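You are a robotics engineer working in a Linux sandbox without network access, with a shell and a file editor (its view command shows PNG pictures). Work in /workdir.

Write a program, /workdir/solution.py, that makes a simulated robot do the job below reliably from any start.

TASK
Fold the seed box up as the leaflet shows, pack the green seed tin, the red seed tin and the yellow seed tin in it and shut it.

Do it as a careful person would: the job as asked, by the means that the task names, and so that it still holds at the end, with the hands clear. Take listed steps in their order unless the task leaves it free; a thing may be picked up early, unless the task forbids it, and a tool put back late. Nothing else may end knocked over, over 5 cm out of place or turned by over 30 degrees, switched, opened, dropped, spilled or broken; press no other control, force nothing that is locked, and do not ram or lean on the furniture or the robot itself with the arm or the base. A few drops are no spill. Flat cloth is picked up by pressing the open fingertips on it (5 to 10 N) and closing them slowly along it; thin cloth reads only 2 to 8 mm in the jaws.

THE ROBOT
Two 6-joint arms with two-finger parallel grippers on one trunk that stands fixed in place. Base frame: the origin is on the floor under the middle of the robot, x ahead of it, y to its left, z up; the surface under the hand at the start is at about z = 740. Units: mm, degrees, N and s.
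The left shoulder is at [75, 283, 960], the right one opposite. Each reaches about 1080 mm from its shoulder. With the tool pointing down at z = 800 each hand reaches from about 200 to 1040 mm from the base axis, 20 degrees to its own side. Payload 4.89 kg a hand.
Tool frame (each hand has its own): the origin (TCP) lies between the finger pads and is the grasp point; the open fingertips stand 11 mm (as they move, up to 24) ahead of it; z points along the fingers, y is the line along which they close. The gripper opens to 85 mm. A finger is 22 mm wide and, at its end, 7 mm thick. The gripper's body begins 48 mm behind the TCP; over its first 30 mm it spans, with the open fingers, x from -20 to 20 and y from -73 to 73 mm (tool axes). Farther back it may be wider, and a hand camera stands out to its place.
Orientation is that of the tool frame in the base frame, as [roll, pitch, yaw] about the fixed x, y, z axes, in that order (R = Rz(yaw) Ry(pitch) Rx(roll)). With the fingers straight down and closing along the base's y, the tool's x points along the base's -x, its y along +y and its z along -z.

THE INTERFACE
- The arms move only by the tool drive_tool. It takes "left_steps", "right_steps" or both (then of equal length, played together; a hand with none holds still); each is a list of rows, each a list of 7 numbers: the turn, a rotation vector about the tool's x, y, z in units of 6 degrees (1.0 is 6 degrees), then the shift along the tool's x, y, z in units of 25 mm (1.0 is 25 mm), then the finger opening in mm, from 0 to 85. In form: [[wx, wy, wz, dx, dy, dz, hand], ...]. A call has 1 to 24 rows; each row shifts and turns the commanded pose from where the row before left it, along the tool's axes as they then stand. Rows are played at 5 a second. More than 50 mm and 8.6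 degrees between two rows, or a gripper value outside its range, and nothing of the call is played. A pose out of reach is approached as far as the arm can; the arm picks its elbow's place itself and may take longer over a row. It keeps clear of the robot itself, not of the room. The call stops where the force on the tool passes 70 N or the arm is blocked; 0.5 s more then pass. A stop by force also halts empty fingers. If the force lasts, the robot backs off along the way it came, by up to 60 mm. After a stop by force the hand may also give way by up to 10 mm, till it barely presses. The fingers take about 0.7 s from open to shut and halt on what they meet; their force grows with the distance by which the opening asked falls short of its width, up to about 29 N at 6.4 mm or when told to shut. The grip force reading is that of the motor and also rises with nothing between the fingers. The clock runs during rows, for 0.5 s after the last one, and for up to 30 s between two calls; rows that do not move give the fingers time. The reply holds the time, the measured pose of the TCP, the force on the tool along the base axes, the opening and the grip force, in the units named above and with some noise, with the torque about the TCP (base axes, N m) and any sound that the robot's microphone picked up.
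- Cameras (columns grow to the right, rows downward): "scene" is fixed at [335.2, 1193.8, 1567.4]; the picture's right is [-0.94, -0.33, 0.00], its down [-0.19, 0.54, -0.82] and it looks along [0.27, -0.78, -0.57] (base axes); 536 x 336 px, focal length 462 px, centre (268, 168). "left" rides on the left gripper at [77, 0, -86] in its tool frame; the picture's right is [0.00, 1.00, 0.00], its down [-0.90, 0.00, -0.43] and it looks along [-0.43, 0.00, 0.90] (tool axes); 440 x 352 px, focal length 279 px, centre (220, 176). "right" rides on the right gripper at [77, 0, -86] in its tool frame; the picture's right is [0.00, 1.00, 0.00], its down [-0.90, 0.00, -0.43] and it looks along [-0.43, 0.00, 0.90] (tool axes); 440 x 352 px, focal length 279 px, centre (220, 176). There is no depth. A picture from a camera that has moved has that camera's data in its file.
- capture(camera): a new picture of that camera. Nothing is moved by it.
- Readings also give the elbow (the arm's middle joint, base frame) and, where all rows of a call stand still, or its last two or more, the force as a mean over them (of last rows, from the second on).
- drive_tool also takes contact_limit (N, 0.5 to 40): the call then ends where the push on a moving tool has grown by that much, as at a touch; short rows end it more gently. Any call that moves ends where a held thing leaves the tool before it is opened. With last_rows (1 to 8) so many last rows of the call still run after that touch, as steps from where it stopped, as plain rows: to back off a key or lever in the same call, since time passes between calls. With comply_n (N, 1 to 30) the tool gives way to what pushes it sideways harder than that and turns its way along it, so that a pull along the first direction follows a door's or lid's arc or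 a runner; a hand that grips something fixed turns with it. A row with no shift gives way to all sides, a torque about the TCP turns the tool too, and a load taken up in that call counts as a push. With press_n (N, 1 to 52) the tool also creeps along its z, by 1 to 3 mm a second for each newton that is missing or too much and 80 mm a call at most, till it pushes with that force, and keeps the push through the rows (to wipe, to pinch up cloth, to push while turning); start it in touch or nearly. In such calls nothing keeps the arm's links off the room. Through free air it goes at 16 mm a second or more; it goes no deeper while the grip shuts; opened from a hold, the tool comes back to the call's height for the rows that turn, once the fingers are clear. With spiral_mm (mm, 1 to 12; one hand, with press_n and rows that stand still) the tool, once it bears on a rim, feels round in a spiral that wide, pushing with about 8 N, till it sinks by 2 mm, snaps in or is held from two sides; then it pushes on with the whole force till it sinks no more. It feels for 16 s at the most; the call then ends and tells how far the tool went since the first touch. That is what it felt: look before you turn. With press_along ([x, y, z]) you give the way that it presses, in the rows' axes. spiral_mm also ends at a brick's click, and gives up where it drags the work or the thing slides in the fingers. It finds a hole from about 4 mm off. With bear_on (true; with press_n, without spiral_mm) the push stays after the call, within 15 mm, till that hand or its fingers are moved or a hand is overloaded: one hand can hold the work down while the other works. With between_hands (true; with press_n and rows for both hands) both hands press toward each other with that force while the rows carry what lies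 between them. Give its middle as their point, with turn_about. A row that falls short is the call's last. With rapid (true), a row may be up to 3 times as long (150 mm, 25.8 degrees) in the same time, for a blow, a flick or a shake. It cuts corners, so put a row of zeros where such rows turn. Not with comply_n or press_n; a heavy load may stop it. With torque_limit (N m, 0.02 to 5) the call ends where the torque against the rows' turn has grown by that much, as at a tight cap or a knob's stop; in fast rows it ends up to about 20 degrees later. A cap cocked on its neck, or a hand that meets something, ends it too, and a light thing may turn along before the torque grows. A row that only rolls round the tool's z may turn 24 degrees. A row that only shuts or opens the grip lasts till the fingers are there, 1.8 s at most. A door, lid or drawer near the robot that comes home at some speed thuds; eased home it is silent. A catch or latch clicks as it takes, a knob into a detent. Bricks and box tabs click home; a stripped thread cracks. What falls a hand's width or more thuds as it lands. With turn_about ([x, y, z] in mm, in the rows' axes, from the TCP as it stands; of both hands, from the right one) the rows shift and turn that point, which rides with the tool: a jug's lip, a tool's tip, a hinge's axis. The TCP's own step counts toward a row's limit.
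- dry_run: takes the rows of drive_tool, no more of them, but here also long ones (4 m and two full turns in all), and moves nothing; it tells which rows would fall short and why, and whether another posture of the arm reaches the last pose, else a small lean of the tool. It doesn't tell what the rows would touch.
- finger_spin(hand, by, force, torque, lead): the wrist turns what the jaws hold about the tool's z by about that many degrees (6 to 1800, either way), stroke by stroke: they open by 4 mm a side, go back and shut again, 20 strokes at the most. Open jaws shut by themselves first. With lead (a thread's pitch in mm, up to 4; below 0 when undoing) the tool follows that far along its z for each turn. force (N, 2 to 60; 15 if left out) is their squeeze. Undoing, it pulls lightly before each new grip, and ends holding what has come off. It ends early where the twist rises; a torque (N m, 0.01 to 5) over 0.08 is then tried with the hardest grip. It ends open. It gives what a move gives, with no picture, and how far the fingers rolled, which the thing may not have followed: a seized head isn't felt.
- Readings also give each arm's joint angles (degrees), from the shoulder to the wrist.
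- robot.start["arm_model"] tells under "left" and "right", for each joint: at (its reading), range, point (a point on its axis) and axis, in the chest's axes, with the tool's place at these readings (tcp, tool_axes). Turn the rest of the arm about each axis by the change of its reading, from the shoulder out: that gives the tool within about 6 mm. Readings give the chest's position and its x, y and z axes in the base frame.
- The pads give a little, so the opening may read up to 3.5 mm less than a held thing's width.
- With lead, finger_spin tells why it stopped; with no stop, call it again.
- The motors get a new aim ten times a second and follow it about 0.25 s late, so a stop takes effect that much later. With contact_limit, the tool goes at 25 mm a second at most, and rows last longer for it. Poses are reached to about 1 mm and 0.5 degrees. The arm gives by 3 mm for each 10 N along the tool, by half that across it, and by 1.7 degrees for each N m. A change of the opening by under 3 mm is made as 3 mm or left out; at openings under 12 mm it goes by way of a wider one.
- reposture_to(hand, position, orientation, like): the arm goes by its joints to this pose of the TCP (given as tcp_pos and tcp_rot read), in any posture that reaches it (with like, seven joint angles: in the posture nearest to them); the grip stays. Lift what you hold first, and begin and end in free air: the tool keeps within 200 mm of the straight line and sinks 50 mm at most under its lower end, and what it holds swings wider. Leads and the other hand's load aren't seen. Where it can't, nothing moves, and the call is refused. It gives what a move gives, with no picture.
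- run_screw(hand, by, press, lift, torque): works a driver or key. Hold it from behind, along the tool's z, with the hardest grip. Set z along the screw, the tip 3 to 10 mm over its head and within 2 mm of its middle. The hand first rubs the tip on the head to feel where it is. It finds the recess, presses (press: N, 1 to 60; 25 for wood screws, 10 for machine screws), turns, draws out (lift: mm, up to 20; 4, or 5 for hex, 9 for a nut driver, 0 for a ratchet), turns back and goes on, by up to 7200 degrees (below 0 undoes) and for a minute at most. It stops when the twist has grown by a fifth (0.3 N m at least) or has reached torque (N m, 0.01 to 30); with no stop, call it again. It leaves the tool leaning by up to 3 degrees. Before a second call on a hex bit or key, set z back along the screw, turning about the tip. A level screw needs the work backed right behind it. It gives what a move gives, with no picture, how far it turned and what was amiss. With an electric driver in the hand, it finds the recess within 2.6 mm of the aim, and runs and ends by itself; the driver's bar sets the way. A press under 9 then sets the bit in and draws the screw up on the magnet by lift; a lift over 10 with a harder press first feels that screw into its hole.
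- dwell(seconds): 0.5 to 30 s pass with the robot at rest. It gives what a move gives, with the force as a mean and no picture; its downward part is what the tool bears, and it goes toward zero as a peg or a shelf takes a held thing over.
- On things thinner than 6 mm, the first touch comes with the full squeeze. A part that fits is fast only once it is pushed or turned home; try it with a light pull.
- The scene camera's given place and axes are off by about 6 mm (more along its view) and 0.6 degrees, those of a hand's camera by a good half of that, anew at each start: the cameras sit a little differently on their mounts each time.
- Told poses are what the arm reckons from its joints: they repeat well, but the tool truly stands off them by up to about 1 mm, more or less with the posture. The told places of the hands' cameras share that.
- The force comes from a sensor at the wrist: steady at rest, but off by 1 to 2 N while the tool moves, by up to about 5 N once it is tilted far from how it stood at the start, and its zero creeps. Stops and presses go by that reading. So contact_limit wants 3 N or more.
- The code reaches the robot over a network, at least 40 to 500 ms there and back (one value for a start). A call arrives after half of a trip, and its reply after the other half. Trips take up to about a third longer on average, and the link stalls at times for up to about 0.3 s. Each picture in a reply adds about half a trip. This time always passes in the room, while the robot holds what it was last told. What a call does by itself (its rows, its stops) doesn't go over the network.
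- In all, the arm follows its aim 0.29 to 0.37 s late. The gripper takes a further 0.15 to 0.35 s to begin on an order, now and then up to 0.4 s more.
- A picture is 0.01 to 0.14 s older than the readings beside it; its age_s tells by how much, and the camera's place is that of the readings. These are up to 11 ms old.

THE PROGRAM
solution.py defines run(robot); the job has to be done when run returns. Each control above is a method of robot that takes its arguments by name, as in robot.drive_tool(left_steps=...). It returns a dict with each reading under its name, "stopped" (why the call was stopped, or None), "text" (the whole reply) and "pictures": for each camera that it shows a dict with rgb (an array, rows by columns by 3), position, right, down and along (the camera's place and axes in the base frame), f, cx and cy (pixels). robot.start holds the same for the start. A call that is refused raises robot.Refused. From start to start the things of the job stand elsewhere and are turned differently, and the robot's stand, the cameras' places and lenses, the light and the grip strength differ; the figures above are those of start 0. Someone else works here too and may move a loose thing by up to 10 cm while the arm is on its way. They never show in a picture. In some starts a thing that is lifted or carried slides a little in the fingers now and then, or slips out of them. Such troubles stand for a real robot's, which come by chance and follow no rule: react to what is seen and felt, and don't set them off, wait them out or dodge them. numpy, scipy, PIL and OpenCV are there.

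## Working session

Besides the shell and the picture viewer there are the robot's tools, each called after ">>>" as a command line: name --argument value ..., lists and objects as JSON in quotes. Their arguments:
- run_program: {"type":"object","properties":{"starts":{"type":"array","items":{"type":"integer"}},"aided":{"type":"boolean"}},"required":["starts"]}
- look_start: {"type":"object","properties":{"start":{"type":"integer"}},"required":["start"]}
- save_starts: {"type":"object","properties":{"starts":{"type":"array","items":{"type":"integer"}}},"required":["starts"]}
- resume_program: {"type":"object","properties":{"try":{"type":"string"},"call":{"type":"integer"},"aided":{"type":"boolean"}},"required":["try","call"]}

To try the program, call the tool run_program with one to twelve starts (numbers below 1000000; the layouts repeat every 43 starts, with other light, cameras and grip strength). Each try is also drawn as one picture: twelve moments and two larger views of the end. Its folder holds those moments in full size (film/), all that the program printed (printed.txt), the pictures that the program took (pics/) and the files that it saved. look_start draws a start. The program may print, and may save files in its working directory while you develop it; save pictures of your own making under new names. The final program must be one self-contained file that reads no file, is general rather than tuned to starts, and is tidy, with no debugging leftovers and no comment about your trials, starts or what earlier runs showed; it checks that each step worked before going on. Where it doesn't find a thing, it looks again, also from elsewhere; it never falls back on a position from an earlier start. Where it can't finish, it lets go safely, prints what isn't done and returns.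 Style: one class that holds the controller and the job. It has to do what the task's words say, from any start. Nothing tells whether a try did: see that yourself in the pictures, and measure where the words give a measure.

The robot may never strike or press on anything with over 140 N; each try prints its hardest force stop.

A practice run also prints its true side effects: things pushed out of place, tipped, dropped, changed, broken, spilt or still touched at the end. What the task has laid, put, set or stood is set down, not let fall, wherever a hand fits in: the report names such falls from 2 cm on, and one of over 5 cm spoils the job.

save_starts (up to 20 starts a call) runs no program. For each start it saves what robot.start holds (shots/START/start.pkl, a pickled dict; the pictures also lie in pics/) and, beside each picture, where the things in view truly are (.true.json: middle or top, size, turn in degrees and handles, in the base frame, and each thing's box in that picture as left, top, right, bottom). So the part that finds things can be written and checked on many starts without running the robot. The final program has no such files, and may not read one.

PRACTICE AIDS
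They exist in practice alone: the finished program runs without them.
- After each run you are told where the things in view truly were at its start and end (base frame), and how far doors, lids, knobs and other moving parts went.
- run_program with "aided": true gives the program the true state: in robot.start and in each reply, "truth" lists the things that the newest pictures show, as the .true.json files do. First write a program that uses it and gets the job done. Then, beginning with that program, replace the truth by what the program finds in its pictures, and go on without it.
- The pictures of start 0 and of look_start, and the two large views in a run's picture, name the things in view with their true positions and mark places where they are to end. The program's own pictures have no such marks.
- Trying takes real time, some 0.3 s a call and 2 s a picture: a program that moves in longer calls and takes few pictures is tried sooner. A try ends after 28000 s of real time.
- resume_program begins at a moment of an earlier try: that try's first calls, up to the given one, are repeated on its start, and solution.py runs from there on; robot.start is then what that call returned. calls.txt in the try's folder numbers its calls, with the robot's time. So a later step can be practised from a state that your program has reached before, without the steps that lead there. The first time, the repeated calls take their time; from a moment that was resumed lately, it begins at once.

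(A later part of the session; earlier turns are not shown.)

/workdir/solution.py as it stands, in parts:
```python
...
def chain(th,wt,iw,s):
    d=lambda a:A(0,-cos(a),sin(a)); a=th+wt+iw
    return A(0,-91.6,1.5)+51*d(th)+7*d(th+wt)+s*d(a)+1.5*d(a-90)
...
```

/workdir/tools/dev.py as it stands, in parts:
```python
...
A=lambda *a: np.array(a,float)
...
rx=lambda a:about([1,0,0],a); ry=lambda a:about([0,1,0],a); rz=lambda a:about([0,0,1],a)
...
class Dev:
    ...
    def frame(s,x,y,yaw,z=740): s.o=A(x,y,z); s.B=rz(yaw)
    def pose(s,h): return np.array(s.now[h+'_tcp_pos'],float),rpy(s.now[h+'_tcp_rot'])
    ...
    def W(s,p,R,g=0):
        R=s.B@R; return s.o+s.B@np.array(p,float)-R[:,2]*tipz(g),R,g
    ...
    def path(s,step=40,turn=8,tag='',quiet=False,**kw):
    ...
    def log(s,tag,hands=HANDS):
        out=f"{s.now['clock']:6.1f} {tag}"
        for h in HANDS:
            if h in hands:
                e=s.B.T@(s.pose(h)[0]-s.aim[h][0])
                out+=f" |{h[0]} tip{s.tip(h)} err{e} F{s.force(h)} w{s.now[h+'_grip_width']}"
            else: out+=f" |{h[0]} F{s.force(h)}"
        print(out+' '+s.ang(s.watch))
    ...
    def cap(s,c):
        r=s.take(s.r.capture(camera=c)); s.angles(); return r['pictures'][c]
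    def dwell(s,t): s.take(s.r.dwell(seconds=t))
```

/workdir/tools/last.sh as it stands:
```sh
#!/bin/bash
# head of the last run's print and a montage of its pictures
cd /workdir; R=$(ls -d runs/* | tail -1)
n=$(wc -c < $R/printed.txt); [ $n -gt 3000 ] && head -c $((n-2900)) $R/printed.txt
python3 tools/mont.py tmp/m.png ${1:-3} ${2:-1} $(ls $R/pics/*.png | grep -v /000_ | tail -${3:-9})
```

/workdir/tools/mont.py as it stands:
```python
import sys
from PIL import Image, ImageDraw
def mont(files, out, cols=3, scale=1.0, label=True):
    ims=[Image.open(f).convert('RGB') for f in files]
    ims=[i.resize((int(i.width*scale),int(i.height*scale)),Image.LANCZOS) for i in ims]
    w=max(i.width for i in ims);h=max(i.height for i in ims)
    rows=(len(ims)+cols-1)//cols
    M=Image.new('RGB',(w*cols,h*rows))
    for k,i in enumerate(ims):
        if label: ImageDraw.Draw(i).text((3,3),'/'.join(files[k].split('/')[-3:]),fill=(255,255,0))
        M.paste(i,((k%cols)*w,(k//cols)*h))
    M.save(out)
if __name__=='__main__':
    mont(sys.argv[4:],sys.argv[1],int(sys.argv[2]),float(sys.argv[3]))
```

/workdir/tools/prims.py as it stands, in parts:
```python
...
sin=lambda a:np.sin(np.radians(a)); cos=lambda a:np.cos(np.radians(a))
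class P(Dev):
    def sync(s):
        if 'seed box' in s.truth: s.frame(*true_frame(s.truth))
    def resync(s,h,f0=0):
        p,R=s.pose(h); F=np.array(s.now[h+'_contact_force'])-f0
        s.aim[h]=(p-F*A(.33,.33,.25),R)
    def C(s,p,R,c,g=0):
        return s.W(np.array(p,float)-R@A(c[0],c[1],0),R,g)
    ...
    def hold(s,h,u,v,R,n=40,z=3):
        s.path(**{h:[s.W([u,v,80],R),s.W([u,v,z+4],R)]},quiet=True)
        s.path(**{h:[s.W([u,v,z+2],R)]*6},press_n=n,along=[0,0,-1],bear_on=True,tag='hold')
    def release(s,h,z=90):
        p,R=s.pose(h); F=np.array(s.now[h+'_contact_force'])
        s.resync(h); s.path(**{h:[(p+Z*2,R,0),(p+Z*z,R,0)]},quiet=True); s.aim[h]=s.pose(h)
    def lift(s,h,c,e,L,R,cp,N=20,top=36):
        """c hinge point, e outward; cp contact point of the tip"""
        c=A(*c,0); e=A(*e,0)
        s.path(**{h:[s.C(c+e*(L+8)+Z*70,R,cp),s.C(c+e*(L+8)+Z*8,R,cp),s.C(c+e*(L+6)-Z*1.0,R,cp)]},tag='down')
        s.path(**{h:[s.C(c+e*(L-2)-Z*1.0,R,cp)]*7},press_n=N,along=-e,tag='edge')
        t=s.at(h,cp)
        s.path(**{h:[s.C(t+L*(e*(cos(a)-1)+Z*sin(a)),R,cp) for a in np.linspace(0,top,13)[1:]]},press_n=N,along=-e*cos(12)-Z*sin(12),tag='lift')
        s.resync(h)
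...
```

>>> resume_program --try "runs/010_start10" --call 40 --aided true

```text
start 10: the program ran to its end; ended at 132 s after 28 calls; force stops 0; side effects: seedbox is still touched; picture: runs/014_start10/film.png
truly, at the start (base frame, mm): seed box middle [707.0, 12.0, 741.0], turned 0.0 degrees; seed tin middle [604.0, -266.0, 749.0], turned 28.0 degrees; seed box inside top [707.0, 13.0, 743.0], turned 0.0 degrees; seed tin middle [945.0, -106.0, 749.0], turned -3.0 degrees; seed tin middle [936.0, -251.0, 749.0], turned 124.0 degrees; seed box left back ear middle [586.0, 129.0, 741.0], turned to 0.0 degrees (shut 90.0, open 0.0); seed box left lid wing middle [596.0, 245.0, 741.0], turned to 0.0 degrees (shut 90.0, open 0.0); seed box inner wall middle [706.0, -163.0, 741.0], turned to -0.0 degrees (shut 90.0, open 0.0); seed box wall top middle [707.0, -134.0, 741.0], turned to -0.0 degrees (shut 90.0, open 0.0); seed box left front ear middle [585.0, -105.0, 741.0], turned to -0.0 degrees (shut 90.0, open 0.0); seed box front wall middle [707.0, -106.0, 741.0], turned to -0.0 degrees (shut 90.0, open 0.0); seed box left side middle [585.0, 12.0, 741.0], turned to 0.0 degrees (shut 90.0, open 0.0); seed box back wall middle [708.0, 129.0, 741.0], turned to -0.0 degrees (shut 90.0, open 0.0); seed box lid middle [708.0, 241.0, 741.0], turned to 0.0 degrees (shut 90.0, open 0.0); seed box lid flap middle [709.0, 349.0, 741.0], turned to 0.0 degrees (shut 90.0, open 0.0); seed box right front ear middle [829.0, -106.0, 741.0], turned to -0.0 degrees (shut 90.0, open 0.0)
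truly, at the end (base frame, mm): seed box middle [712.0, 14.0, 741.0], turned 0.0 degrees; seed box inside top [712.0, 16.0, 743.0], turned 0.0 degrees; seed tin middle [945.0, -106.0, 749.0], turned -3.0 degrees; seed tin middle [936.0, -251.0, 749.0], turned 124.0 degrees; seed box inner wall middle [713.0, -88.0, 804.0], turned to 32.8 degrees (shut 90.0, open 0.0); seed box back wall middle [712.0, 131.0, 741.0], turned to 0.2 degrees (shut 90.0, open 0.0); seed box wall top middle [713.0, -109.0, 784.0], turned to 56.9 degrees (shut 90.0, open 0.0); seed box left back ear middle [638.0, 112.0, 771.0], turned to 69.8 degrees (shut 90.0, open 0.0); seed box right back ear middle [786.0, 113.0, 771.0], turned to 68.9 degrees (shut 90.0, open 0.0); seed box front wall middle [713.0, -94.0, 761.0], turned to 50.8 degrees (shut 90.0, open 0.0); seed box left side middle [612.0, 14.0, 767.0], turned to 80.7 degrees (shut 90.0, open 0.0); seed box right side middle [813.0, 14.0, 767.0], turned to 80.9 degrees (shut 90.0, open 0.0); seed box left front ear middle [640.0, -80.0, 771.0], turned to 79.8 degrees (shut 90.0, open 0.0); seed box lid middle [712.0, 243.0, 742.0], turned to -0.2 degrees (shut 90.0, open 0.0); seed box left lid wing middle [600.0, 246.0, 742.0], turned to 0.0 degrees (shut 90.0, open 0.0); seed box right lid wing middle [824.0, 247.0, 742.0], turned to 0.0 degrees (shut 90.0, open 0.0)
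truly, parts that move: seed box left back ear turns from 90 (shut) to 0 (open) degrees: 0 at the start, 0 to 69.9 on the way, 69.8 at the end; seed box left lid wing turns from 90 (shut) to 0 (open) degrees: 0 at the start, 0 to 0 on the way, 0 at the end; seed box inner wall turns from 90 (shut) to 0 (open) degrees: -0 at the start, -0 to 61.6 on the way, 32.8 at the end; seed box wall top turns from 90 (shut) to 0 (open) degrees: -0 at the start, -0 to 98 on the way, 56.9 at the end; seed box left front ear turns from 90 (shut) to 0 (open) degrees: -0 at the start, -0 to 112.5 on the way, 79.8 at the end; seed box front wall turns from 90 (shut) to 0 (open) degrees: -0 at the start, -0 to 93.9 on the way, 50.8 at the end; seed box left side turns from 90 (shut) to 0 (open) degrees: 0 at the start, 0 to 90.5 on the way, 80.7 at the end; seed box back wall turns from 90 (shut) to 0 (open) degrees: -0 at the start, -0 to 0.2 on the way, 0.2 at the end
   1.4] F[-0.8 -2.3  1.2] w60.8 [712.0, 14.0, 741.0] 0.0 t0 FW=93.9 IW=8.4 LS=75.0 RFE=105.2 RS=75.3 WT=39.6
 114.0 phi 90 |l F[-1.5  3.2 29.2] |r tip[ -0.1 -81.6  59.5] err[-0.1  1.3  4.8] F[-1.4 -0.4  5.9] w63.4 [712.0, 14.0, 741.0] 0.0 t0 FW=93.7 IW=13.8 LS=78.4 RFE=110.4 RS=78.4 WT=52.7
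 116.0 phi 110 |l F[-0.9  2.9 29.2] |r tip[  0.2 -81.2  50.1] err[0.2 2.5 8.2] F[-1.8  3.4 13. ] w65.3 [712.0, 14.0, 741.0] 0.0 t0 FW=92.3 IW=21.7 LS=83.1 RFE=112.5 RS=83.1 WT=61.9
       ([712.0, 14.0, 741.0], 0.0, 0) BW=0 FW=92 IW=22 LBE=70 LLW=0 LS=83 L=-0 RBE=69 RFE=112 RLW=0 RS=83 WT=62
       ([712.0, 14.0, 741.0], 0.0, 0) BW=0 FW=92 IW=22 LBE=70 LFE=112 LLW=0 LS=83 L=-0 RBE=69 RFE=112 RS=83 WT=62
 119.0 roll 36 45 |l F[-1.7  3.5 29.5] |r tip[ -0.  -71.2  39.9] err[-0.  -0.   3.5] F[ 1.  -3.3  3.8] w47.7 [712.0, 14.0, 741.0] 0.0 t0 FW=90.6 IW=18.7 LFE=93.7 LS=89.0 RFE=93.5 RS=89.0 WT=87.2
 121.6 roll 28 36 |l F[-1.3  3.7 29.1] |r tip[  0.2 -74.9  32.1] err[0.1 0.8 4. ] F[ 0.2 -2.4  6.1] w36.5 [712.0, 14.0, 741.0] 0.0 t0 FW=90.5 IW=25.3 LFE=91.6 LS=90.5 RFE=91.7 RS=90.5 WT=97.9
 123.2 roll 20 26 |l F[-1.8  3.5 29.6] |r tip[ -0.4 -79.   27. ] err[0. 0. 0.] F[-0.9 -2.9  1.4] w28.5 [712.0, 14.0, 741.0] 0.0 t0 FW=90.4 IW=41.7 LFE=89.9 LS=90.2 RFE=89.9 RS=90.2 WT=98.0
   >> ['stopped in row 2 (right hand): the held thing left the tool; the commanded pose is now the']
 125.8 roll 15 18 |l F[-1.2  3.  29.1] |r tip[  0.8 -82.7  21.9] err[0.7 2.1 6.8] F[-2.   0.4 12.3] w21.1 [712.0, 14.0, 741.0] 0.0 t0 FW=90.4 IW=58.8 LFE=90.0 LS=90.2 RFE=90.0 RS=90.2 WT=98.0
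       ([712.0, 14.0, 741.0], 0.0, 0) BW=0 FW=90 IW=59 LBE=70 LLW=0 LS=90 L=-0 LF=0 RBE=69 RLW=0 RS=90 WT=98
 128.0 pinch |l F[-0.7  2.8 28.8] |r tip[  0.7 -83.8  21.2] err[0.5 3.8 9.3] F[-2.5  5.3 18.1] w20.5 [712.0, 14.0, 741.0] 0.0 t0 FW=89.2 IW=61.4 LS=90.2 RS=90.2 WT=97.4
       ([712.0, 14.0, 741.0], 0.0, 0) BW=0 FW=89 IW=62 LBE=70 LLW=0 LS=90 L=-0 LF=0 RLW=0 RS=90 WT=97
       ([712.0, 14.0, 741.0], 0.0, 0) BW=0 FW=89 IW=62 LBE=70 LLW=0 LS=90 L=-0 LF=0 RLW=0 RS=90 WT=97
 129.9 open |l F[-1.4  2.9 29.5] |r tip[  0.5 -87.   12.7] err[0.4 0.9 0.5] F[-0.8  1.5  2.2] w41.3 [712.0, 14.0, 741.0] 0.0 t0 FW=88.7 IW=57.4 LS=90.0 RS=90.0 WT=96.5
 131.3 away |l F[-1.4  2.8 29.2] |r tip[ -0.2 -88.3  99.6] err[-0.3 -0.4 -0.4] F[-1.2 -0.1 -0.5] w40.3 [712.0, 14.0, 741.0] 0.0 t0 FW=51.0 IW=32.8 LS=80.8 RS=81.0 WT=56.9
       ([712.0, 14.0, 741.0], 0.0, 0) BW=0 FW=51 IW=33 LBE=70 LFE=80 LLW=0 LS=81 L=-0 RBE=69 RLW=0 RS=81 WT=57
```

```bash
cd /workdir; bash tools/last.sh 3 1 9
```

```text
  84.2 down |l F[-5.1  1.3 30. ] |r tip[  -0.1 -216.7   -0.7] err[-0.1 -0.1  0.3] F[ 0.3 -0.8 -0.2] w0.0 [711.0, 13.0, 741.0] 0.0 t0 FW=0.0 IW=-0.0 LS=79.4 RFE=73.1 RS=78.2 WT=-0.0
  89.2 edge |l F[-2.3  4.6 29.6] |r tip[   0.6 -205.4   21. ] err[0. 0. 0.] F[ 1.3 -9.1 -0.1] w0.0 [712.0, 14.0, 741.0] 0.0 t0 FW=6.1 IW=5.5 LS=79.4 RFE=73.1 RS=78.2 WT=6.1
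  92.8 push |l F[-3.5  6.4 30.1] |r tip[  -0.6 -161.3   49.4] err[-0.4 -0.7  0.6] F[-0.4 -3.6  1. ] w0.0 [712.0, 14.0, 741.0] 0.0 t0 FW=9.1 IW=13.9 LS=79.4 RFE=73.1 RS=78.2 WT=57.9
  94.5 th 30 |l F[-3.7  5.9 29.9] |r tip[  -0.2 -146.3   64.6] err[-0.2 -0.2  0.3] F[-1.4 -1.6 -2. ] w0.0 [712.0, 14.0, 741.0] 0.0 t0 FW=25.9 IW=13.0 LS=79.4 RFE=73.1 RS=78.2 WT=55.0
  96.5 th 50 |l F[-3.4  5.7 30.2] |r tip[   0.  -121.3   76.6] err[ 0.1 -0.3  1.2] F[-0.7 -1.8 -0.9] w0.0 [712.0, 14.0, 741.0] 0.0 t0 FW=46.1 IW=12.6 LS=76.9 RFE=74.7 RS=76.8 WT=54.1
  98.5 th 70 |l F[-3.1  5.7 30. ] |r tip[ -0.1 -94.1  79.1] err[-0.1 -0.5  1.8] F[-0.  -1.8  1.7] w0.0 [712.0, 14.0, 741.0] 0.0 t0 FW=65.2 IW=12.6 LS=74.2 RFE=81.1 RS=74.3 WT=54.2
 100.3 th 85 |l F[-3.1  5.6 29.8] |r tip[ -0.1 -74.   74.9] err[-0.1 -0.4  2.5] F[-1.3 -2.2  2. ] w0.0 [712.0, 14.0, 741.0] 0.0 t0 FW=79.6 IW=12.6 LS=74.2 RFE=91.1 RS=74.3 WT=54.3
 101.7 th 95 |l F[-3.   5.4 29.8] |r tip[  0.1 -61.1  69.2] err[ 0.2 -0.   2.8] F[-0.5 -1.1  3.8] w0.0 [712.0, 14.0, 741.0] 0.0 t0 FW=89.5 IW=13.1 LS=75.8 RFE=106.1 RS=75.9 WT=53.9
       ([712.0, 14.0, 741.0], 0.0, 0) BW=0 FW=90 IW=13 LBE=70 LFE=106 LLW=0 LS=76 L=-0 RBE=69 RFE=106 RS=76 WT=54
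 104.5 back |l F[-2.7  4.5 30.2] |r tip[  -0.1 -168.4   53.6] err[-0.1  0.2  0.6] F[-0.8  0.  -0.4] w0.0 [712.0, 14.0, 741.0] 0.0 t0 FW=43.1 IW=5.5 LF
```

View /workdir/tmp/m.png

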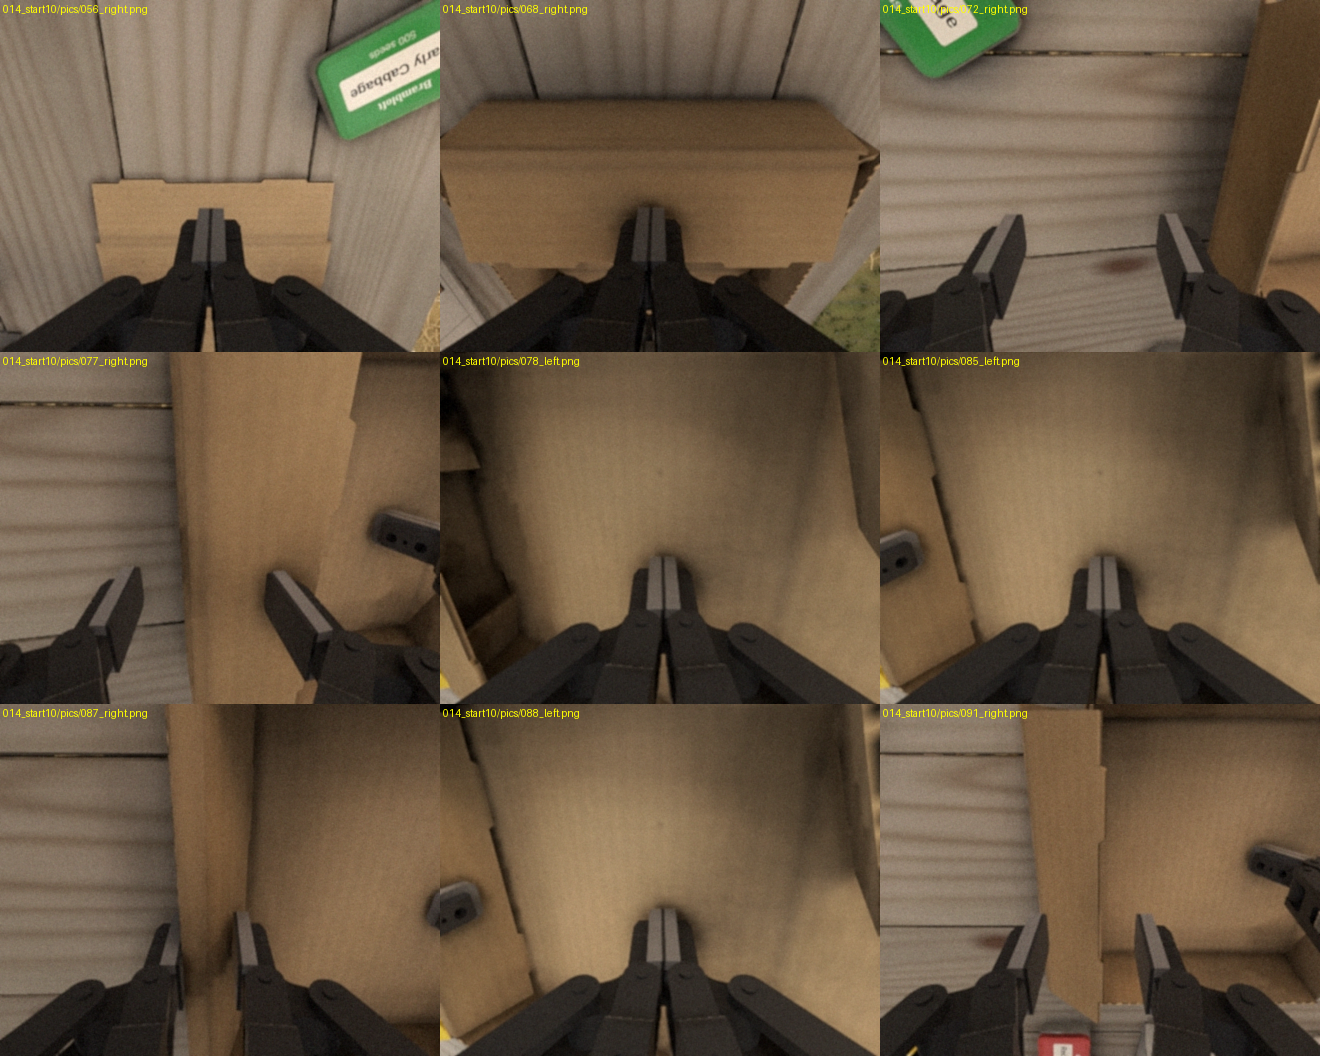

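```bash
cd /workdir; tail -22 runs/014_start10/calls.txt | cut -c1-150; sed -n 10,13p runs/014_start10/printed.txt; cat > exp/e9.py <<'E'
import sys; sys.path.insert(0,'/workdir/tools')
from prims import *
def run(robot):
    d=P(robot); W=d.W; d.frame(712,14.5,0)
    d.watch=('LS','RS','LFE','RFE','FW','WT','IW')
    d.resync('right'); d.g['right']=0
    for k in range(7):
        p,R=d.aim['right']
        r=d.path(right=[(p+Z*2.5,R,0)]*4,tag='up')
        print(r['right_grip_force'])
    d.cap('right'); d.cap('left')
    p,R=d.aim['right']
    d.path(right=[(p,R,40)]*4,tag='open')
    d.path(right=W([0,-88,100],D,40),tag='away')
    d.cap('right')
E
cp exp/e9.py solution.py
```

```text
47 100.3 s drive_tool
48 101.7 s drive_tool
49 101.8 s capture
50 104.5 s drive_tool
51 107.7 s drive_tool
52 107.8 s capture
53 112.4 s drive_tool
54 114.0 s drive_tool
55 116.0 s drive_tool
56 116.1 s capture
57 116.3 s capture
58 119.0 s drive_tool
59 121.6 s drive_tool
60 123.2 s drive_tool
61 125.8 s drive_tool
62 125.9 s capture
63 128.0 s drive_tool
64 128.1 s capture
65 128.3 s capture
66 129.9 s drive_tool
67 131.3 s drive_tool
68 131.4 s capture
 104.5 back |l F[-2.7  4.5 30.2] |r tip[  -0.1 -168.4   53.6] err[-0.1  0.2  0.6] F[-0.8  0.  -0.4] w0.0 [712.0, 14.0, 741.0] 0.0 t0 FW=43.1 IW=5.5 LFE=72.3 LS=75.8 RFE=73.1 RS=75.9 WT=29.2
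 107.7 turn |l F[-2.3  3.8 30. ] |r tip[   0.  -211.4   65.1] err[0.1 0.  0.1] F[-0.1  1.3 -1.6] w60.5 [712.0, 14.0, 741.0] 0.0 t0 FW=43.1 IW=5.4 LFE=72.3 LS=75.8 RFE=73.1 RS=75.9 WT=29.2
       ([712.0, 14.0, 741.0], 0.0, 0) BW=0 FW=43 IW=5 LBE=70 LLW=0 LS=76 L=-0 RFE=73 RLW=0 RS=76 WT=29
 112.4 up |l F[-1.8  3.2 29.5] |r tip[  0.  -92.   70.5] err[ 0.1 -0.   1.4] F[-0.8 -2.3  1.2] w60.8 [712.0, 14.0, 741.0] 0.0 t0 FW=93.9 IW=8.4 LS=75.0 RFE=105.2 RS=75.3 WT=39.6
```

>>> resume_program --try "runs/014_start10" --call 65 --aided true

```text
start 10: the program ran to its end; ended at 145 s after 12 calls; force stops 0; side effects: seedbox is still touched; picture: runs/015_start10/film.png
truly, at the start (base frame, mm): seed box middle [707.0, 12.0, 741.0], turned 0.0 degrees; seed tin middle [604.0, -266.0, 749.0], turned 28.0 degrees; seed box inside top [707.0, 13.0, 743.0], turned 0.0 degrees; seed tin middle [945.0, -106.0, 749.0], turned -3.0 degrees; seed tin middle [936.0, -251.0, 749.0], turned 124.0 degrees; seed box left back ear middle [586.0, 129.0, 741.0], turned to 0.0 degrees (shut 90.0, open 0.0); seed box left lid wing middle [596.0, 245.0, 741.0], turned to 0.0 degrees (shut 90.0, open 0.0); seed box inner wall middle [706.0, -163.0, 741.0], turned to -0.0 degrees (shut 90.0, open 0.0); seed box wall top middle [707.0, -134.0, 741.0], turned to -0.0 degrees (shut 90.0, open 0.0); seed box left front ear middle [585.0, -105.0, 741.0], turned to -0.0 degrees (shut 90.0, open 0.0); seed box front wall middle [707.0, -106.0, 741.0], turned to -0.0 degrees (shut 90.0, open 0.0); seed box left side middle [585.0, 12.0, 741.0], turned to 0.0 degrees (shut 90.0, open 0.0); seed box back wall middle [708.0, 129.0, 741.0], turned to -0.0 degrees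 (shut 90.0, open 0.0); seed box lid middle [708.0, 241.0, 741.0], turned to 0.0 degrees (shut 90.0, open 0.0); seed box lid flap middle [709.0, 349.0, 741.0], turned to 0.0 degrees (shut 90.0, open 0.0); seed box right front ear middle [829.0, -106.0, 741.0], turned to -0.0 degrees (shut 90.0, open 0.0)
truly, at the end (base frame, mm): seed box middle [712.0, 13.0, 741.0], turned 0.0 degrees; seed box inside top [712.0, 14.0, 743.0], turned 0.0 degrees; seed tin middle [945.0, -106.0, 749.0], turned -3.0 degrees; seed tin middle [936.0, -251.0, 749.0], turned 124.0 degrees; seed box inner wall middle [712.0, -88.0, 802.0], turned to 37.8 degrees (shut 90.0, open 0.0); seed box back wall middle [712.0, 130.0, 741.0], turned to 0.2 degrees (shut 90.0, open 0.0); seed box wall top middle [712.0, -110.0, 784.0], turned to 57.0 degrees (shut 90.0, open 0.0); seed box left back ear middle [638.0, 111.0, 771.0], turned to 69.8 degrees (shut 90.0, open 0.0); seed box right back ear middle [786.0, 111.0, 771.0], turned to 68.9 degrees (shut 90.0, open 0.0); seed box front wall middle [712.0, -95.0, 761.0], turned to 50.9 degrees (shut 90.0, open 0.0); seed box left side middle [611.0, 13.0, 767.0], turned to 80.7 degrees (shut 90.0, open 0.0); seed box right side middle [812.0, 12.0, 767.0], turned to 80.9 degrees (shut 90.0, open 0.0); seed box left front ear middle [640.0, -81.0, 771.0], turned to 79.9 degrees (shut 90.0, open 0.0); seed box lid middle [712.0, 242.0, 742.0], turned to -0.2 degrees (shut 90.0, open 0.0); seed box left lid wing middle [601.0, 246.0, 742.0], turned to 0.0 degrees (shut 90.0, open 0.0); seed box right lid wing middle [824.0, 245.0, 742.0], turned to 0.0 degrees (shut 90.0, open 0.0)
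truly, parts that move: seed box left back ear turns from 90 (shut) to 0 (open) degrees: 0 at the start, 0 to 69.9 on the way, 69.8 at the end; seed box left lid wing turns from 90 (shut) to 0 (open) degrees: 0 at the start, 0 to 0 on the way, 0 at the end; seed box inner wall turns from 90 (shut) to 0 (open) degrees: -0 at the start, -0 to 66.4 on the way, 37.8 at the end; seed box wall top turns from 90 (shut) to 0 (open) degrees: -0 at the start, -0 to 98 on the way, 57 at the end; seed box left front ear turns from 90 (shut) to 0 (open) degrees: -0 at the start, -0 to 79.9 on the way, 79.9 at the end; seed box front wall turns from 90 (shut) to 0 (open) degrees: -0 at the start, -0 to 93.9 on the way, 50.9 at the end; seed box left side turns from 90 (shut) to 0 (open) degrees: 0 at the start, 0 to 90.5 on the way, 80.7 at the end; seed box back wall turns from 90 (shut) to 0 (open) degrees: -0 at the start, -0 to 1.2 on the way, 0.2 at the end
 130.0 up |l F[-0.8  2.7 28.9] |r tip[  0.8 -84.3  21.2] err[-1.1  1.4  2.1] F[-3.9  5.2 14.4] w20.5 [712.0, 14.0, 741.0] 0.0 t0 FW=88.8 IW=62.3 LS=90.2 RFE=89.6 RS=90.2 WT=97.1
16.4
 131.5 up |l F[-1.2  2.8 29.3] |r tip[  0.9 -84.4  21.2] err[-1.   1.3 -0.4] F[-1.2  6.4  7.6] w19.8 [712.0, 14.0, 741.0] 0.0 t0 FW=88.8 IW=62.9 LS=90.1 RFE=89.6 RS=90.2 WT=96.7
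17.0
 133.1 up |l F[-1.2  2.8 29.6] |r tip[  0.8 -84.5  21.2] err[-1.   1.2 -2.9] F[0.3 6.9 4.2] w19.8 [712.0, 14.0, 741.0] 0.0 t0 FW=88.8 IW=63.4 LS=90.1 RFE=89.5 RS=90.1 WT=96.3
16.2
 134.7 up |l F[-1.5  2.  29.5] |r tip[  0.9 -84.6  21.2] err[-0.9  1.1 -5.4] F[ 1.7  7.4 -0.2] w19.8 [712.0, 14.0, 741.0] 0.0 t0 FW=88.8 IW=63.9 LS=90.1 RFE=89.5 RS=90.1 WT=95.9
16.8
 136.3 up |l F[-1.6  0.8 29.8] |r tip[  0.6 -85.1  21.2] err[-1.2  0.6 -7.9] F[ 1.4  7.  -0.2] w19.8 [712.0, 13.0, 741.0] 0.0 t0 FW=88.8 IW=64.5 LS=90.1 RFE=89.5 RS=90.1 WT=95.5
16.1
 137.8 up |l F[-2.1  0.7 30.4] |r tip[  0.3 -85.3  22.6] err[-1.5  0.5 -9. ] F[ 1.3  5.2 -2.9] w19.8 [712.0, 13.0, 742.0] 0.0 t0 FW=88.8 IW=65.3 LS=90.1 RFE=89.5 RS=90.1 WT=94.9
16.7
 139.4 up |l F[-2.5  0.4 31.7] |r tip[ -0.  -85.4  24.7] err[-1.8  0.4 -9.3] F[ 1.8  5.2 -3.8] w19.5 [712.0, 13.0, 743.0] 0.0 t1 FW=88.8 IW=66.3 LS=90.1 RFE=89.5 RS=90.1 WT=94.2
15.5
       ([712.0, 13.0, 743.0], 0.0, 1) BW=1 FW=89 IW=66 LBE=70 LLW=0 LS=90 L=-0 LF=0 RLW=0 RS=90 WT=94
       ([712.0, 13.0, 743.0], 0.0, 1) BW=1 FW=89 IW=66 LBE=70 LLW=0 LS=90 L=-0 LF=0 RLW=0 RS=90 WT=94
 143.2 open |l F[-1.1  0.4 29.4] |r tip[ -0.3 -85.4  23.9] err[ -2.1   0.3 -11.8] F[-0.2  0.5  2. ] w40.0 [712.0, 13.0, 741.0] 0.0 t0 FW=87.8 IW=53.3 LS=89.6 RS=89.6 WT=89.1
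 144.4 away |l F[-0.6  0.3 29.4] |r tip[ -1.4 -89.4  94.9] err[-1.2 -1.  -5.1] F[-1.   0.1 -1. ] w39.7 [712.0, 13.0, 741.0] 0.0 t0 FW=51.1 IW=37.8 LS=80.9 RS=81.1 WT=57.0
       ([712.0, 13.0, 741.0], 0.0, 0) BW=0 FW=51 IW=38 LBE=70 LFE=80 LLW=0 LS=81 L=-0 RBE=69 RLW=0 RS=81 WT=57
```

```bash
cd /workdir; cat > exp/e9.py <<'E'
import sys; sys.path.insert(0,'/workdir/tools')
from prims import *
def run(robot):
    d=P(robot); W=d.W; d.frame(712,14.5,0)
    d.watch=('LS','RS','LFE','RFE','FW','WT','IW')
    d.resync('right'); d.g['right']=0
    d.path(right=[W([0,-77,21],D,34)]*4,tag='open'); d.resync('right')
    d.path(right=[W([0,-77,5],D,34)]*2,step=4,tag='down')
    d.cap('left')
    for w in (26,20,0,0):
        r=d.path(right=[W([0,-94+max(w,14)/2,5],D,max(w,14))[:2]+(w,)]*5,tag='close')
        print(r['right_grip_force'])
    d.cap('right'); d.cap('left')
    p,R=d.aim['right']
    d.path(right=[(p,R,40)]*4,tag='open')
    d.path(right=W([0,-88,100],D,40),tag='away')
    d.cap('right')
E
cp exp/e9.py solution.py
```

```text
(no output)
```

>>> resume_program --try "runs/014_start10" --call 65 --aided true

```text
start 10: the program ran to its end; ended at 145 s after 12 calls; force stops 0; side effects: seedbox is still touched; picture: runs/016_start10/film.png
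truly, at the start (base frame, mm): seed box middle [707.0, 12.0, 741.0], turned 0.0 degrees; seed tin middle [604.0, -266.0, 749.0], turned 28.0 degrees; seed box inside top [707.0, 13.0, 743.0], turned 0.0 degrees; seed tin middle [945.0, -106.0, 749.0], turned -3.0 degrees; seed tin middle [936.0, -251.0, 749.0], turned 124.0 degrees; seed box left back ear middle [586.0, 129.0, 741.0], turned to 0.0 degrees (shut 90.0, open 0.0); seed box left lid wing middle [596.0, 245.0, 741.0], turned to 0.0 degrees (shut 90.0, open 0.0); seed box inner wall middle [706.0, -163.0, 741.0], turned to -0.0 degrees (shut 90.0, open 0.0); seed box wall top middle [707.0, -134.0, 741.0], turned to -0.0 degrees (shut 90.0, open 0.0); seed box left front ear middle [585.0, -105.0, 741.0], turned to -0.0 degrees (shut 90.0, open 0.0); seed box front wall middle [707.0, -106.0, 741.0], turned to -0.0 degrees (shut 90.0, open 0.0); seed box left side middle [585.0, 12.0, 741.0], turned to 0.0 degrees (shut 90.0, open 0.0); seed box back wall middle [708.0, 129.0, 741.0], turned to -0.0 degrees (shut 90.0, open 0.0); seed box lid middle [708.0, 241.0, 741.0], turned to 0.0 degrees (shut 90.0, open 0.0); seed box lid flap middle [709.0, 349.0, 741.0], turned to 0.0 degrees (shut 90.0, open 0.0); seed box right front ear middle [829.0, -106.0, 741.0], turned to -0.0 degrees (shut 90.0, open 0.0)
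truly, at the end (base frame, mm): seed box middle [712.0, 14.0, 741.0], turned 0.0 degrees; seed box inside top [712.0, 15.0, 743.0], turned 0.0 degrees; seed tin middle [945.0, -106.0, 749.0], turned -3.0 degrees; seed tin middle [936.0, -251.0, 749.0], turned 124.0 degrees; seed box wall top middle [713.0, -75.0, 793.0], turned to 77.0 degrees (shut 90.0, open 0.0); seed box back wall middle [712.0, 131.0, 742.0], turned to 0.2 degrees (shut 90.0, open 0.0); seed box left back ear middle [642.0, 111.0, 768.0], turned to 69.8 degrees (shut 90.0, open 0.0); seed box right back ear middle [783.0, 112.0, 768.0], turned to 68.9 degrees (shut 90.0, open 0.0); seed box inner wall middle [713.0, -71.0, 769.0], turned to 102.0 degrees (shut 90.0, open 0.0); seed box front wall middle [713.0, -78.0, 767.0], turned to 89.6 degrees (shut 90.0, open 0.0); seed box left side middle [615.0, 13.0, 767.0], turned to 88.6 degrees (shut 90.0, open 0.0); seed box right side middle [810.0, 14.0, 767.0], turned to 88.6 degrees (shut 90.0, open 0.0); seed box left front ear middle [645.0, -75.0, 768.0], turned to 89.6 degrees (shut 90.0, open 0.0); seed box right front ear middle [781.0, -75.0, 768.0], turned to 89.6 degrees (shut 90.0, open 0.0); seed box lid middle [712.0, 243.0, 742.0], turned to -0.2 degrees (shut 90.0, open 0.0); seed box left lid wing middle [600.0, 246.0, 742.0], turned to 0.0 degrees (shut 90.0, open 0.0)
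truly, parts that move: seed box left back ear turns from 90 (shut) to 0 (open) degrees: 0 at the start, 0 to 69.8 on the way, 69.8 at the end; seed box left lid wing turns from 90 (shut) to 0 (open) degrees: 0 at the start, 0 to 0 on the way, 0 at the end; seed box inner wall turns from 90 (shut) to 0 (open) degrees: -0 at the start, -0 to 109.1 on the way, 102 at the end; seed box wall top turns from 90 (shut) to 0 (open) degrees: -0 at the start, -0 to 97.4 on the way, 77 at the end; seed box left front ear turns from 90 (shut) to 0 (open) degrees: -0 at the start, -0 to 89.6 on the way, 89.6 at the end; seed box front wall turns from 90 (shut) to 0 (open) degrees: -0 at the start, -0 to 90.2 on the way, 89.6 at the end; seed box left side turns from 90 (shut) to 0 (open) degrees: 0 at the start, 0 to 90.2 on the way, 88.6 at the end; seed box back wall turns from 90 (shut) to 0 (open) degrees: -0 at the start, -0 to 0.2 on the way, 0.2 at the end
 129.9 open |l F[-1.6  3.3 29.5] |r tip[ -2.1 -78.4  16. ] err[-2.  -1.1 -5.1] F[-0.7  1.3  1.2] w34.9 [712.0, 14.0, 741.0] 0.0 t0 FW=88.3 IW=51.6 LS=89.6 RS=89.6 WT=94.0
 132.2 down |l F[-1.6  3.3 29.5] |r tip[  0.  -77.1   5.2] err[ 0.  -0.2  0.1] F[-1.7 -0.3 -0.6] w34.9 [712.0, 14.0, 741.0] 0.0 t0 FW=88.5 IW=55.4 LS=89.6 RS=89.6 WT=94.2
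       ([712.0, 14.0, 741.0], 0.0, 0) BW=0 FW=88 IW=55 LBE=70 LLW=0 LS=90 L=-0 LF=0 RLW=0 RS=90 WT=94
 134.2 close |l F[-1.8  3.2 29.9] |r tip[  0.  -81.3   4.6] err[ 0.1 -0.3 -0.4] F[ 1.6  0.3 -0.3] w26.2 [712.0, 14.0, 741.0] 0.0 t0 FW=88.8 IW=65.5 LS=89.8 RS=89.8 WT=94.8
5.2
 135.9 close |l F[-1.2  2.6 29.5] |r tip[  0.1 -82.4   5.1] err[ 0.2  1.3 -0. ] F[-0.8  4.5  0. ] w23.7 [712.0, 14.0, 741.0] 0.0 t0 FW=88.7 IW=74.2 LS=89.5 RS=89.5 WT=88.7
10.4
 137.7 close |l F[-0.8  2.  29.4] |r tip[  0.3 -87.2   5.6] err[ 0.3 -0.3  0.6] F[-1.5  0.1 -0.1] w14.1 [712.0, 14.0, 741.0] 0.0 t0 FW=89.4 IW=103.4 LS=88.7 RS=88.7 WT=70.8
16.3
 140.1 close |l F[-0.6  2.4 29.6] |r tip[  0.4 -89.4   5.7] err[ 0.4 -2.2  0.7] F[-1.9 -5.8  2.8] w9.3 [712.0, 14.0, 741.0] 0.0 t0 FW=90.2 IW=109.1 LS=88.4 RS=88.4 WT=71.0
19.7
       ([712.0, 14.0, 741.0], 0.0, 0) BW=0 FW=90 IW=109 LBE=70 LLW=0 LS=88 L=-0 LF=0 RLW=0 RS=88 WT=71
       ([712.0, 14.0, 741.0], 0.0, 0) BW=0 FW=90 IW=109 LBE=70 LLW=0 LS=88 L=-0 LF=0 RFE=90 RLW=0 RS=88 WT=71
 143.5 open |l F[-0.8  2.2 29.5] |r tip[  0.6 -89.1   7.5] err[ 0.6 -1.9  0.7] F[-0.7  0.  -0.3] w40.3 [712.0, 14.0, 741.0] 0.0 t0 FW=89.6 IW=102.5 LS=88.5 RFE=89.6 RS=88.5 WT=76.4
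 144.9 away |l F[-0.6  2.  29.2] |r tip[  0.1 -87.7 101. ] err[0.1 0.5 1. ] F[-0.4 -0.1 -0.8] w40.3 [712.0, 14.0, 741.0] 0.0 t0 FW=89.6 IW=102.0 LS=88.6 RFE=89.6 RS=88.6 WT=77.0
       ([712.0, 14.0, 741.0], 0.0, 0) BW=0 FW=90 IW=102 LBE=70 LFE=90 LLW=0 LS=89 L=-0 RBE=69 RFE=90 RS=89 WT=77
```

```bash
cd /workdir
cat > exp/e10.py <<'E'
import sys; sys.path.insert(0,'/workdir/tools')
from prims import *
def over(s,h,c,e,L,R,peak=165,N=20,stay=0):
    sx=np.sign(-R[:,0]@A(*e,0)); sy=-np.sign(R[2,1]) if abs(R[2,1])>.05 else 0
    cp=(11*sx,5*sy)
    s.lift(h,c,e,L,R,cp,N,top=40)
    s.sync(); c=A(*c,1.5); e=A(*e,0); r=L-8
    pt=lambda a:c+e*(r*cos(a)+1.5*sin(a))+Z*(r*sin(a)-1.5*cos(a))
    s.path(**{h:[s.C(pt(a),R,cp) for a in np.linspace(60,peak,12)]},tag='fold')
    s.path(**{h:[s.C(pt(peak),R,cp)]*8},press_n=15,along=[0,0,-1],bear_on=True,tag='flat')
    if stay: s.dwell(stay); s.log('stay')
    s.resync(h)
    s.path(**{h:[s.C(pt(a),R,cp) for a in np.linspace(peak,80,5)[1:]]+[s.C(pt(80)+e*15,R,cp),s.C(pt(80)+e*15+Z*50,R,cp)]},tag='off')
    s.aim[h]=s.pose(h)
def run(robot):
    d=P(robot); W=d.W; d.frame(712,14.5,0); d.sync()
    d.watch=('LS','RS','FW','WT','IW')
    d.path(right=[W([0,-86,80],D),W([0,-86,58],D)])
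    d.path(right=[W([0,-86,56],D)]*8,press_n=20,along=[0,0,-1],tag='seat')
    d.release('right',100); d.cap('right')
    d.release('left',100)
    RL=rx(-20)@D; RR=rx(30)@D
    d.path(left=W([-150,260,100],RL))
    d.path(right=W([0,185,100],RR))
    d.hold('right',0,185,RR,45); d.cap('left'); d.sync()
    d.watch=('LLW','RLW','LF','L','BW')
    over(d,'left',(-92,240),(-1,0),40,RL)
    d.cap('left')
    d.path(left=W([150,240,90],RL))
    over(d,'left',(92,240),(1,0),40,RL,stay=8)
    d.cap('left')
    R=rz(-90)@D
    d.path(left=W([0,375,90],R))
    over(d,'left',(0,315.6),(0,1),42.4,R)
    d.cap('left'); d.cap('scene')
E
cp exp/e10.py solution.py; tail -1 runs/016_start10/calls.txt
```

```text
77 145.0 s capture
```

>>> resume_program --try "runs/016_start10" --call 77 --aided true

```text
start 10: the program ran to its end; ended at 220 s after 35 calls; force stops 0; side effects: seedbox lid is still touched; picture: runs/017_start10/film.png
truly, at the start (base frame, mm): seed box middle [707.0, 12.0, 741.0], turned 0.0 degrees; seed tin middle [604.0, -266.0, 749.0], turned 28.0 degrees; seed box inside top [707.0, 13.0, 743.0], turned 0.0 degrees; seed tin middle [945.0, -106.0, 749.0], turned -3.0 degrees; seed tin middle [936.0, -251.0, 749.0], turned 124.0 degrees; seed box left back ear middle [586.0, 129.0, 741.0], turned to 0.0 degrees (shut 90.0, open 0.0); seed box left lid wing middle [596.0, 245.0, 741.0], turned to 0.0 degrees (shut 90.0, open 0.0); seed box inner wall middle [706.0, -163.0, 741.0], turned to -0.0 degrees (shut 90.0, open 0.0); seed box wall top middle [707.0, -134.0, 741.0], turned to -0.0 degrees (shut 90.0, open 0.0); seed box left front ear middle [585.0, -105.0, 741.0], turned to -0.0 degrees (shut 90.0, open 0.0);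 seed box front wall middle [707.0, -106.0, 741.0], turned to -0.0 degrees (shut 90.0, open 0.0); seed box left side middle [585.0, 12.0, 741.0], turned to 0.0 degrees (shut 90.0, open 0.0); seed box back wall middle [708.0, 129.0, 741.0], turned to -0.0 degrees (shut 90.0, open 0.0); seed box lid middle [708.0, 241.0, 741.0], turned to 0.0 degrees (shut 90.0, open 0.0); seed box lid flap middle [709.0, 349.0, 741.0], turned to 0.0 degrees (shut 90.0, open 0.0); seed box right front ear middle [829.0, -106.0, 741.0], turned to -0.0 degrees (shut 90.0, open 0.0)
truly, at the end (base frame, mm): seed box middle [716.0, 15.0, 742.0], turned 0.0 degrees; seed tin middle [936.0, -251.0, 749.0], turned 124.0 degrees; seed box back wall middle [715.0, 132.0, 741.0], turned to -0.2 degrees (shut 90.0, open 0.0); seed box lid middle [714.0, 244.0, 741.0], turned to 0.2 degrees (shut 90.0, open 0.0); seed box lid flap middle [714.0, 329.0, 763.0], turned to 94.1 degrees (shut 90.0, open 0.0); seed box left back ear middle [645.0, 112.0, 768.0], turned to 69.7 degrees (shut 90.0, open 0.0); seed box right lid wing middle [802.0, 248.0, 761.0], turned to 103.0 degrees (shut 90.0, open 0.0); seed box left lid wing middle [623.0, 247.0, 761.0], turned to 92.0 degrees (shut 90.0, open 0.0); seed box left side middle [619.0, 14.0, 767.0], turned to 88.9 degrees (shut 90.0, open 0.0); leaflet middle [1022.0, 178.0, 873.0], turned -97.0 degrees
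truly, parts that move: seed box left back ear turns from 90 (shut) to 0 (open) degrees: 0 at the start, 0 to 69.8 on the way, 69.7 at the end; seed box left lid wing turns from 90 (shut) to 0 (open) degrees: 0 at the start, 0 to 172 on the way, 92 at the end; seed box inner wall turns from 90 (shut) to 0 (open) degrees: -0 at the start, -0 to 109.1 on the way, 94.9 at the end; seed box wall top turns from 90 (shut) to 0 (open) degrees: -0 at the start, -0 to 97.4 on the way, 84.2 at the end; seed box left front ear turns from 90 (shut) to 0 (open) degrees: -0 at the start, -0 to 90.4 on the way, 89.6 at the end; seed box front wall turns from 90 (shut) to 0 (open) degrees: -0 at the start, -0 to 90.3 on the way, 89.5 at the end; seed box left side turns from 90 (shut) to 0 (open) degrees: 0 at the start, 0 to 90.2 on the way, 88.9 at the end; seed box back wall turns from 90 (shut) to 0 (open) degrees: -0 at the start, -0.3 to 0.2 on the way, -0.2 at the end
|l tip[141.2 236.5   3.5] err[0. 0. 0.] F[18.9  4.7  0.5] w0.0 |r F[-7.9 -4.6 45.6] [716.0, 14.0, 742.0] 0.0 t0 BW=-0.2 LLW=92.0 L=0.2 LF=0.2 RLW=4.1
 185.7 lift |l tip[128.6 236.4  30.2] err[0. 0. 0.] F[12.2  3.3  4.4] w0.0 |r F[-7.4 -4.9 44.8] [716.0, 14.0, 742.0] 0.0 t0 BW=-0.2 LLW=92.0 L=0.2 LF=0.2 RLW=44.9
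 188.9 fold |l tip[ 72.8 234.9  13.5] err[ 0.7 -0.3  0.5] F[1.6 1.4 4.9] w0.0 |r F[-6.8 -4.  44.6] [716.0, 15.0, 742.0] 0.0 t0 BW=-0.3 LLW=92.0 L=0.3 LF=0.2 RLW=159.0
 191.3 flat |l tip[ 71.2 234.5   5.6] err[0. 0. 0.] F[-2.4  0.5 14.9] w0.0 |r F[-5.9 -3.8 44.4] [716.0, 15.0, 742.0] 0.0 t0 BW=-0.2 LLW=92.0 L=0.3 LF=0.2 RLW=172.0
 199.9 stay |l tip[ 71.4 234.6   5.6] err[0.2 0.1 0. ] F[-2.   0.5 14.5] w0.0 |r tip[  1.  184.7   2.3] err[2.3 0.5 0.1] F[-5.8 -3.6 44.1] w0.0 [716.0, 15.0, 742.0] 0.0 t0 BW=-0.2 LLW=92.0 L=0.3 LF=0.2 RLW=172.0
 202.1 off |l tip[124.1 235.   82.1] err[-1.1 -0.4 -2.3] F[0.2 0.3 0.2] w0.0 |r F[-5.9 -3.3 43.6] [716.0, 15.0, 742.0] 0.0 t0 BW=-0.2 LLW=92.0 L=0.3 LF=0.2 RLW=103.0
       ([716.0, 15.0, 742.0], 0.0, 0) BW=-0 IW=95 LBE=70 LLW=92 LS=89 L=0 LF=0 RBE=69 RLW=103 RS=89
 205.4  |l tip[  0.  374.4  90. ] err[-0.  -0.7 -0. ] F[0.3 0.8 0.3] w0.0 |r F[-6.1 -4.2 44.4] [716.0, 15.0, 742.0] 0.0 t0 BW=-0.2 LLW=92.0 L=0.3 LF=0.2 RLW=103.0
 207.0 down |l tip[ -0.4 374.2  -1.2] err[-0.4 -0.8 -0.2] F[0.2 2.3 0.2] w0.0 |r F[-6.6 -3.6 45.1] [716.0, 15.0, 742.0] 0.0 t0 BW=-0.2 LLW=92.0 L=0.2 LF=0.2 RLW=103.0
 209.2 edge |l tip[ -0.6 370.4  -0.7] err[0. 0. 0.] F[-0.6 21.2  0.5] w0.0 |r F[-6.4 -4.8 44.8] [716.0, 15.0, 742.0] 0.0 t0 BW=-0.2 LLW=92.0 L=0.2 LF=0.7 RLW=103.0
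 212.3 lift |l tip[ -0.3 358.4  28.6] err[0. 0. 0.] F[-2.1 12.1  6.1] w0.0 |r F[-6.  -4.3 44.4] [716.0, 15.0, 742.0] 0.0 t0 BW=-0.2 LLW=92.0 L=0.2 LF=45.6 RLW=103.0
 215.5 fold |l tip[ -0.8 293.2  12.3] err[-0.9 -0.2  0.4] F[0.7 3.6 2.9] w0.0 |r F[-5.7 -4.4 44.7] [716.0, 14.0, 742.0] 0.0 t0 BW=-0.2 LLW=92.0 L=0.2 LF=162.4 RLW=103.0
 217.9 flat |l tip[ -0.8 291.8   5.7] err[0. 0. 0.] F[-2.8 -0.6 14.6] w0.0 |r F[-5.4 -3.6 43.9] [716.0, 15.0, 742.0] 0.0 t0 BW=-0.2 LLW=92.0 L=0.2 LF=172.0 RLW=103.0
 220.1 off |l tip[ -0.7 348.9  83.3] err[-0.6 -0.2 -1.8] F[-0.3  0.8 -0.6] w0.0 |r F[-6.  -4.1 44.4] [716.0, 15.0, 742.0] 0.0 t0 BW=-0.2 LLW=92.0 L=0.2 LF=94.1 RLW=103.0
       ([716.0, 15.0, 742.0], 0.0, 0) BW=-0 IW=95 LBE=70 LLW=92 LS=89 L=0 LF=94 RBE=69 RLW=103 RS=89 WT=84
       ([716.0, 15.0, 742.0], 0.0, 0) BW=-0 IW=95 LBE=70 LLW=92 LS=89 L=0 LF=94 RBE=69 RLW=103 RS=89 WT=84
```

```bash
cd /workdir; bash tools/last.sh 3 1 6
```

```text
 146.2  |l F[-1.1  2.  29.9] |r tip[  0.5 -85.7  57.8] err[ 0.6  0.3 -0.2] F[-0.5  0.2  0.2] w0.0 [712.0, 14.0, 741.0] 0.0 t0 FW=89.6 IW=101.8 LS=88.6 RS=88.6 WT=77.2
 148.6 seat |l F[ 0.7  1.7 28.5] |r tip[  0.6 -85.2  53. ] err[0. 0. 0.] F[-5.4 -0.4 18.8] w0.0 [713.0, 14.0, 741.0] 0.0 t0 FW=90.3 IW=95.2 LS=88.9 RS=88.9 WT=84.0
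   >> ['heard: click, click']
       ([713.0, 14.0, 741.0], 0.0, 0) BW=0 FW=90 IW=95 LBE=70 LLW=0 LS=89 L=-0 RBE=69 RLW=0 RS=89 WT=84
 154.1  |l tip[-150.1  259.8  100.6] err[-0.1 -0.1  0.6] F[ 0.1  1.1 -0.6] w0.0 |r F[-0.2  0.  -0.1] [712.0, 14.0, 741.0] 0.0 t0 FW=89.5 IW=94.9 LS=88.9 RS=88.9 WT=84.2
 157.3  |l F[0.8 0.3 0. ] |r tip[  0.2 185.  101.8] err[ 0.3 -0.1  1.8] F[-1.3 -0.7 -0.9] w0.0 [712.0, 14.0, 741.0] 0.0 t0 IW=94.9 LS=88.9 RS=88.9 WT=84.2
 160.6 hold |l F[ 0.7  0.2 -0.2] |r tip[  0.9 185.    2.1] err[0. 0. 0.] F[-14.4  -6.3  42.9] w0.0 [712.0, 14.0, 741.0] 0.0 t0 IW=94.9 LS=88.9 RS=88.9 WT=84.2
       ([712.0, 14.0, 741.0], 0.0, 0) BW=-0 IW=95 LBE=70 LLW=0 LS=89 L=0 LF=0 RBE=69 RLW=0 RS=89 WT=84
 163.2 down |l tip[-149.2  235.     1.5] err[-0.1 -0.3  0.8] F[0.7 1.  0.1] w0.0 |r F[-14.   -8.6  45.1] [713.0, 14.0, 741.0] 0.0 t0 BW=-0.1 LLW=0.4 L=0.2 LF=0.0 RLW=0.3
 165.4 edge |l tip[-139.6  236.2    0.9] err[0. 0. 0.] F[-17.7   4.8   5. ] w0.0 |r F[ 1.2 -5.2 43.8] [716.0, 14.0, 741.0] 0.0 t0 BW=-0.1 LLW=0.0 L=0.1 LF=0.0 RLW=0.3
 168.6 lift |l tip[-128.9  236.3   27.7] err[0. 0. 0.] F[-15.    5.2   5.7] w0.0 |r F[ 2.  -4.9 43.2] [717.0, 14.0, 742.0] 0.0 t0 BW=-0.2 LLW=39.9 L=0.2 LF=0.1 RLW=0.3
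 171.8 fold |l tip[-72.5 236.1  16. ] err[-0.4  0.9  3. ] F[0.3 1.  4.9] w0.0 |r F[ 1.  -4.8 44. ] [717.0, 14.0, 742.0] 0.0 t0 BW=-0.2 LLW=155.5 L=0.2 LF=0.2 RLW=0.4
 174.1 flat |l tip[-72.  236.1   5.8] err[0. 0. 0.] F[-1.9 -0.  13.4] w0.0 |r F[ 1.6 -4.4 43.7] [716.0, 14.0, 742.0] 0.0 t0 BW=-0.2 LLW=172.0 L=0.2 LF=0.2 RLW=0.4
 176.3 off |l tip[-125.7  234.5   82. ] err[-0.5 -0.9 -2.4] F[-0.2  1.1 -0.5] w0.0 |r F[ 1.3 -5.1 44. ] [716.0, 14.0, 742.0] 0.0 t0 BW=-0.2 LLW=92.1 L=0.2 LF=0.2 RLW=0.4
       ([716.0, 14.0, 742.0], 0.0, 0) BW=-0 I
```

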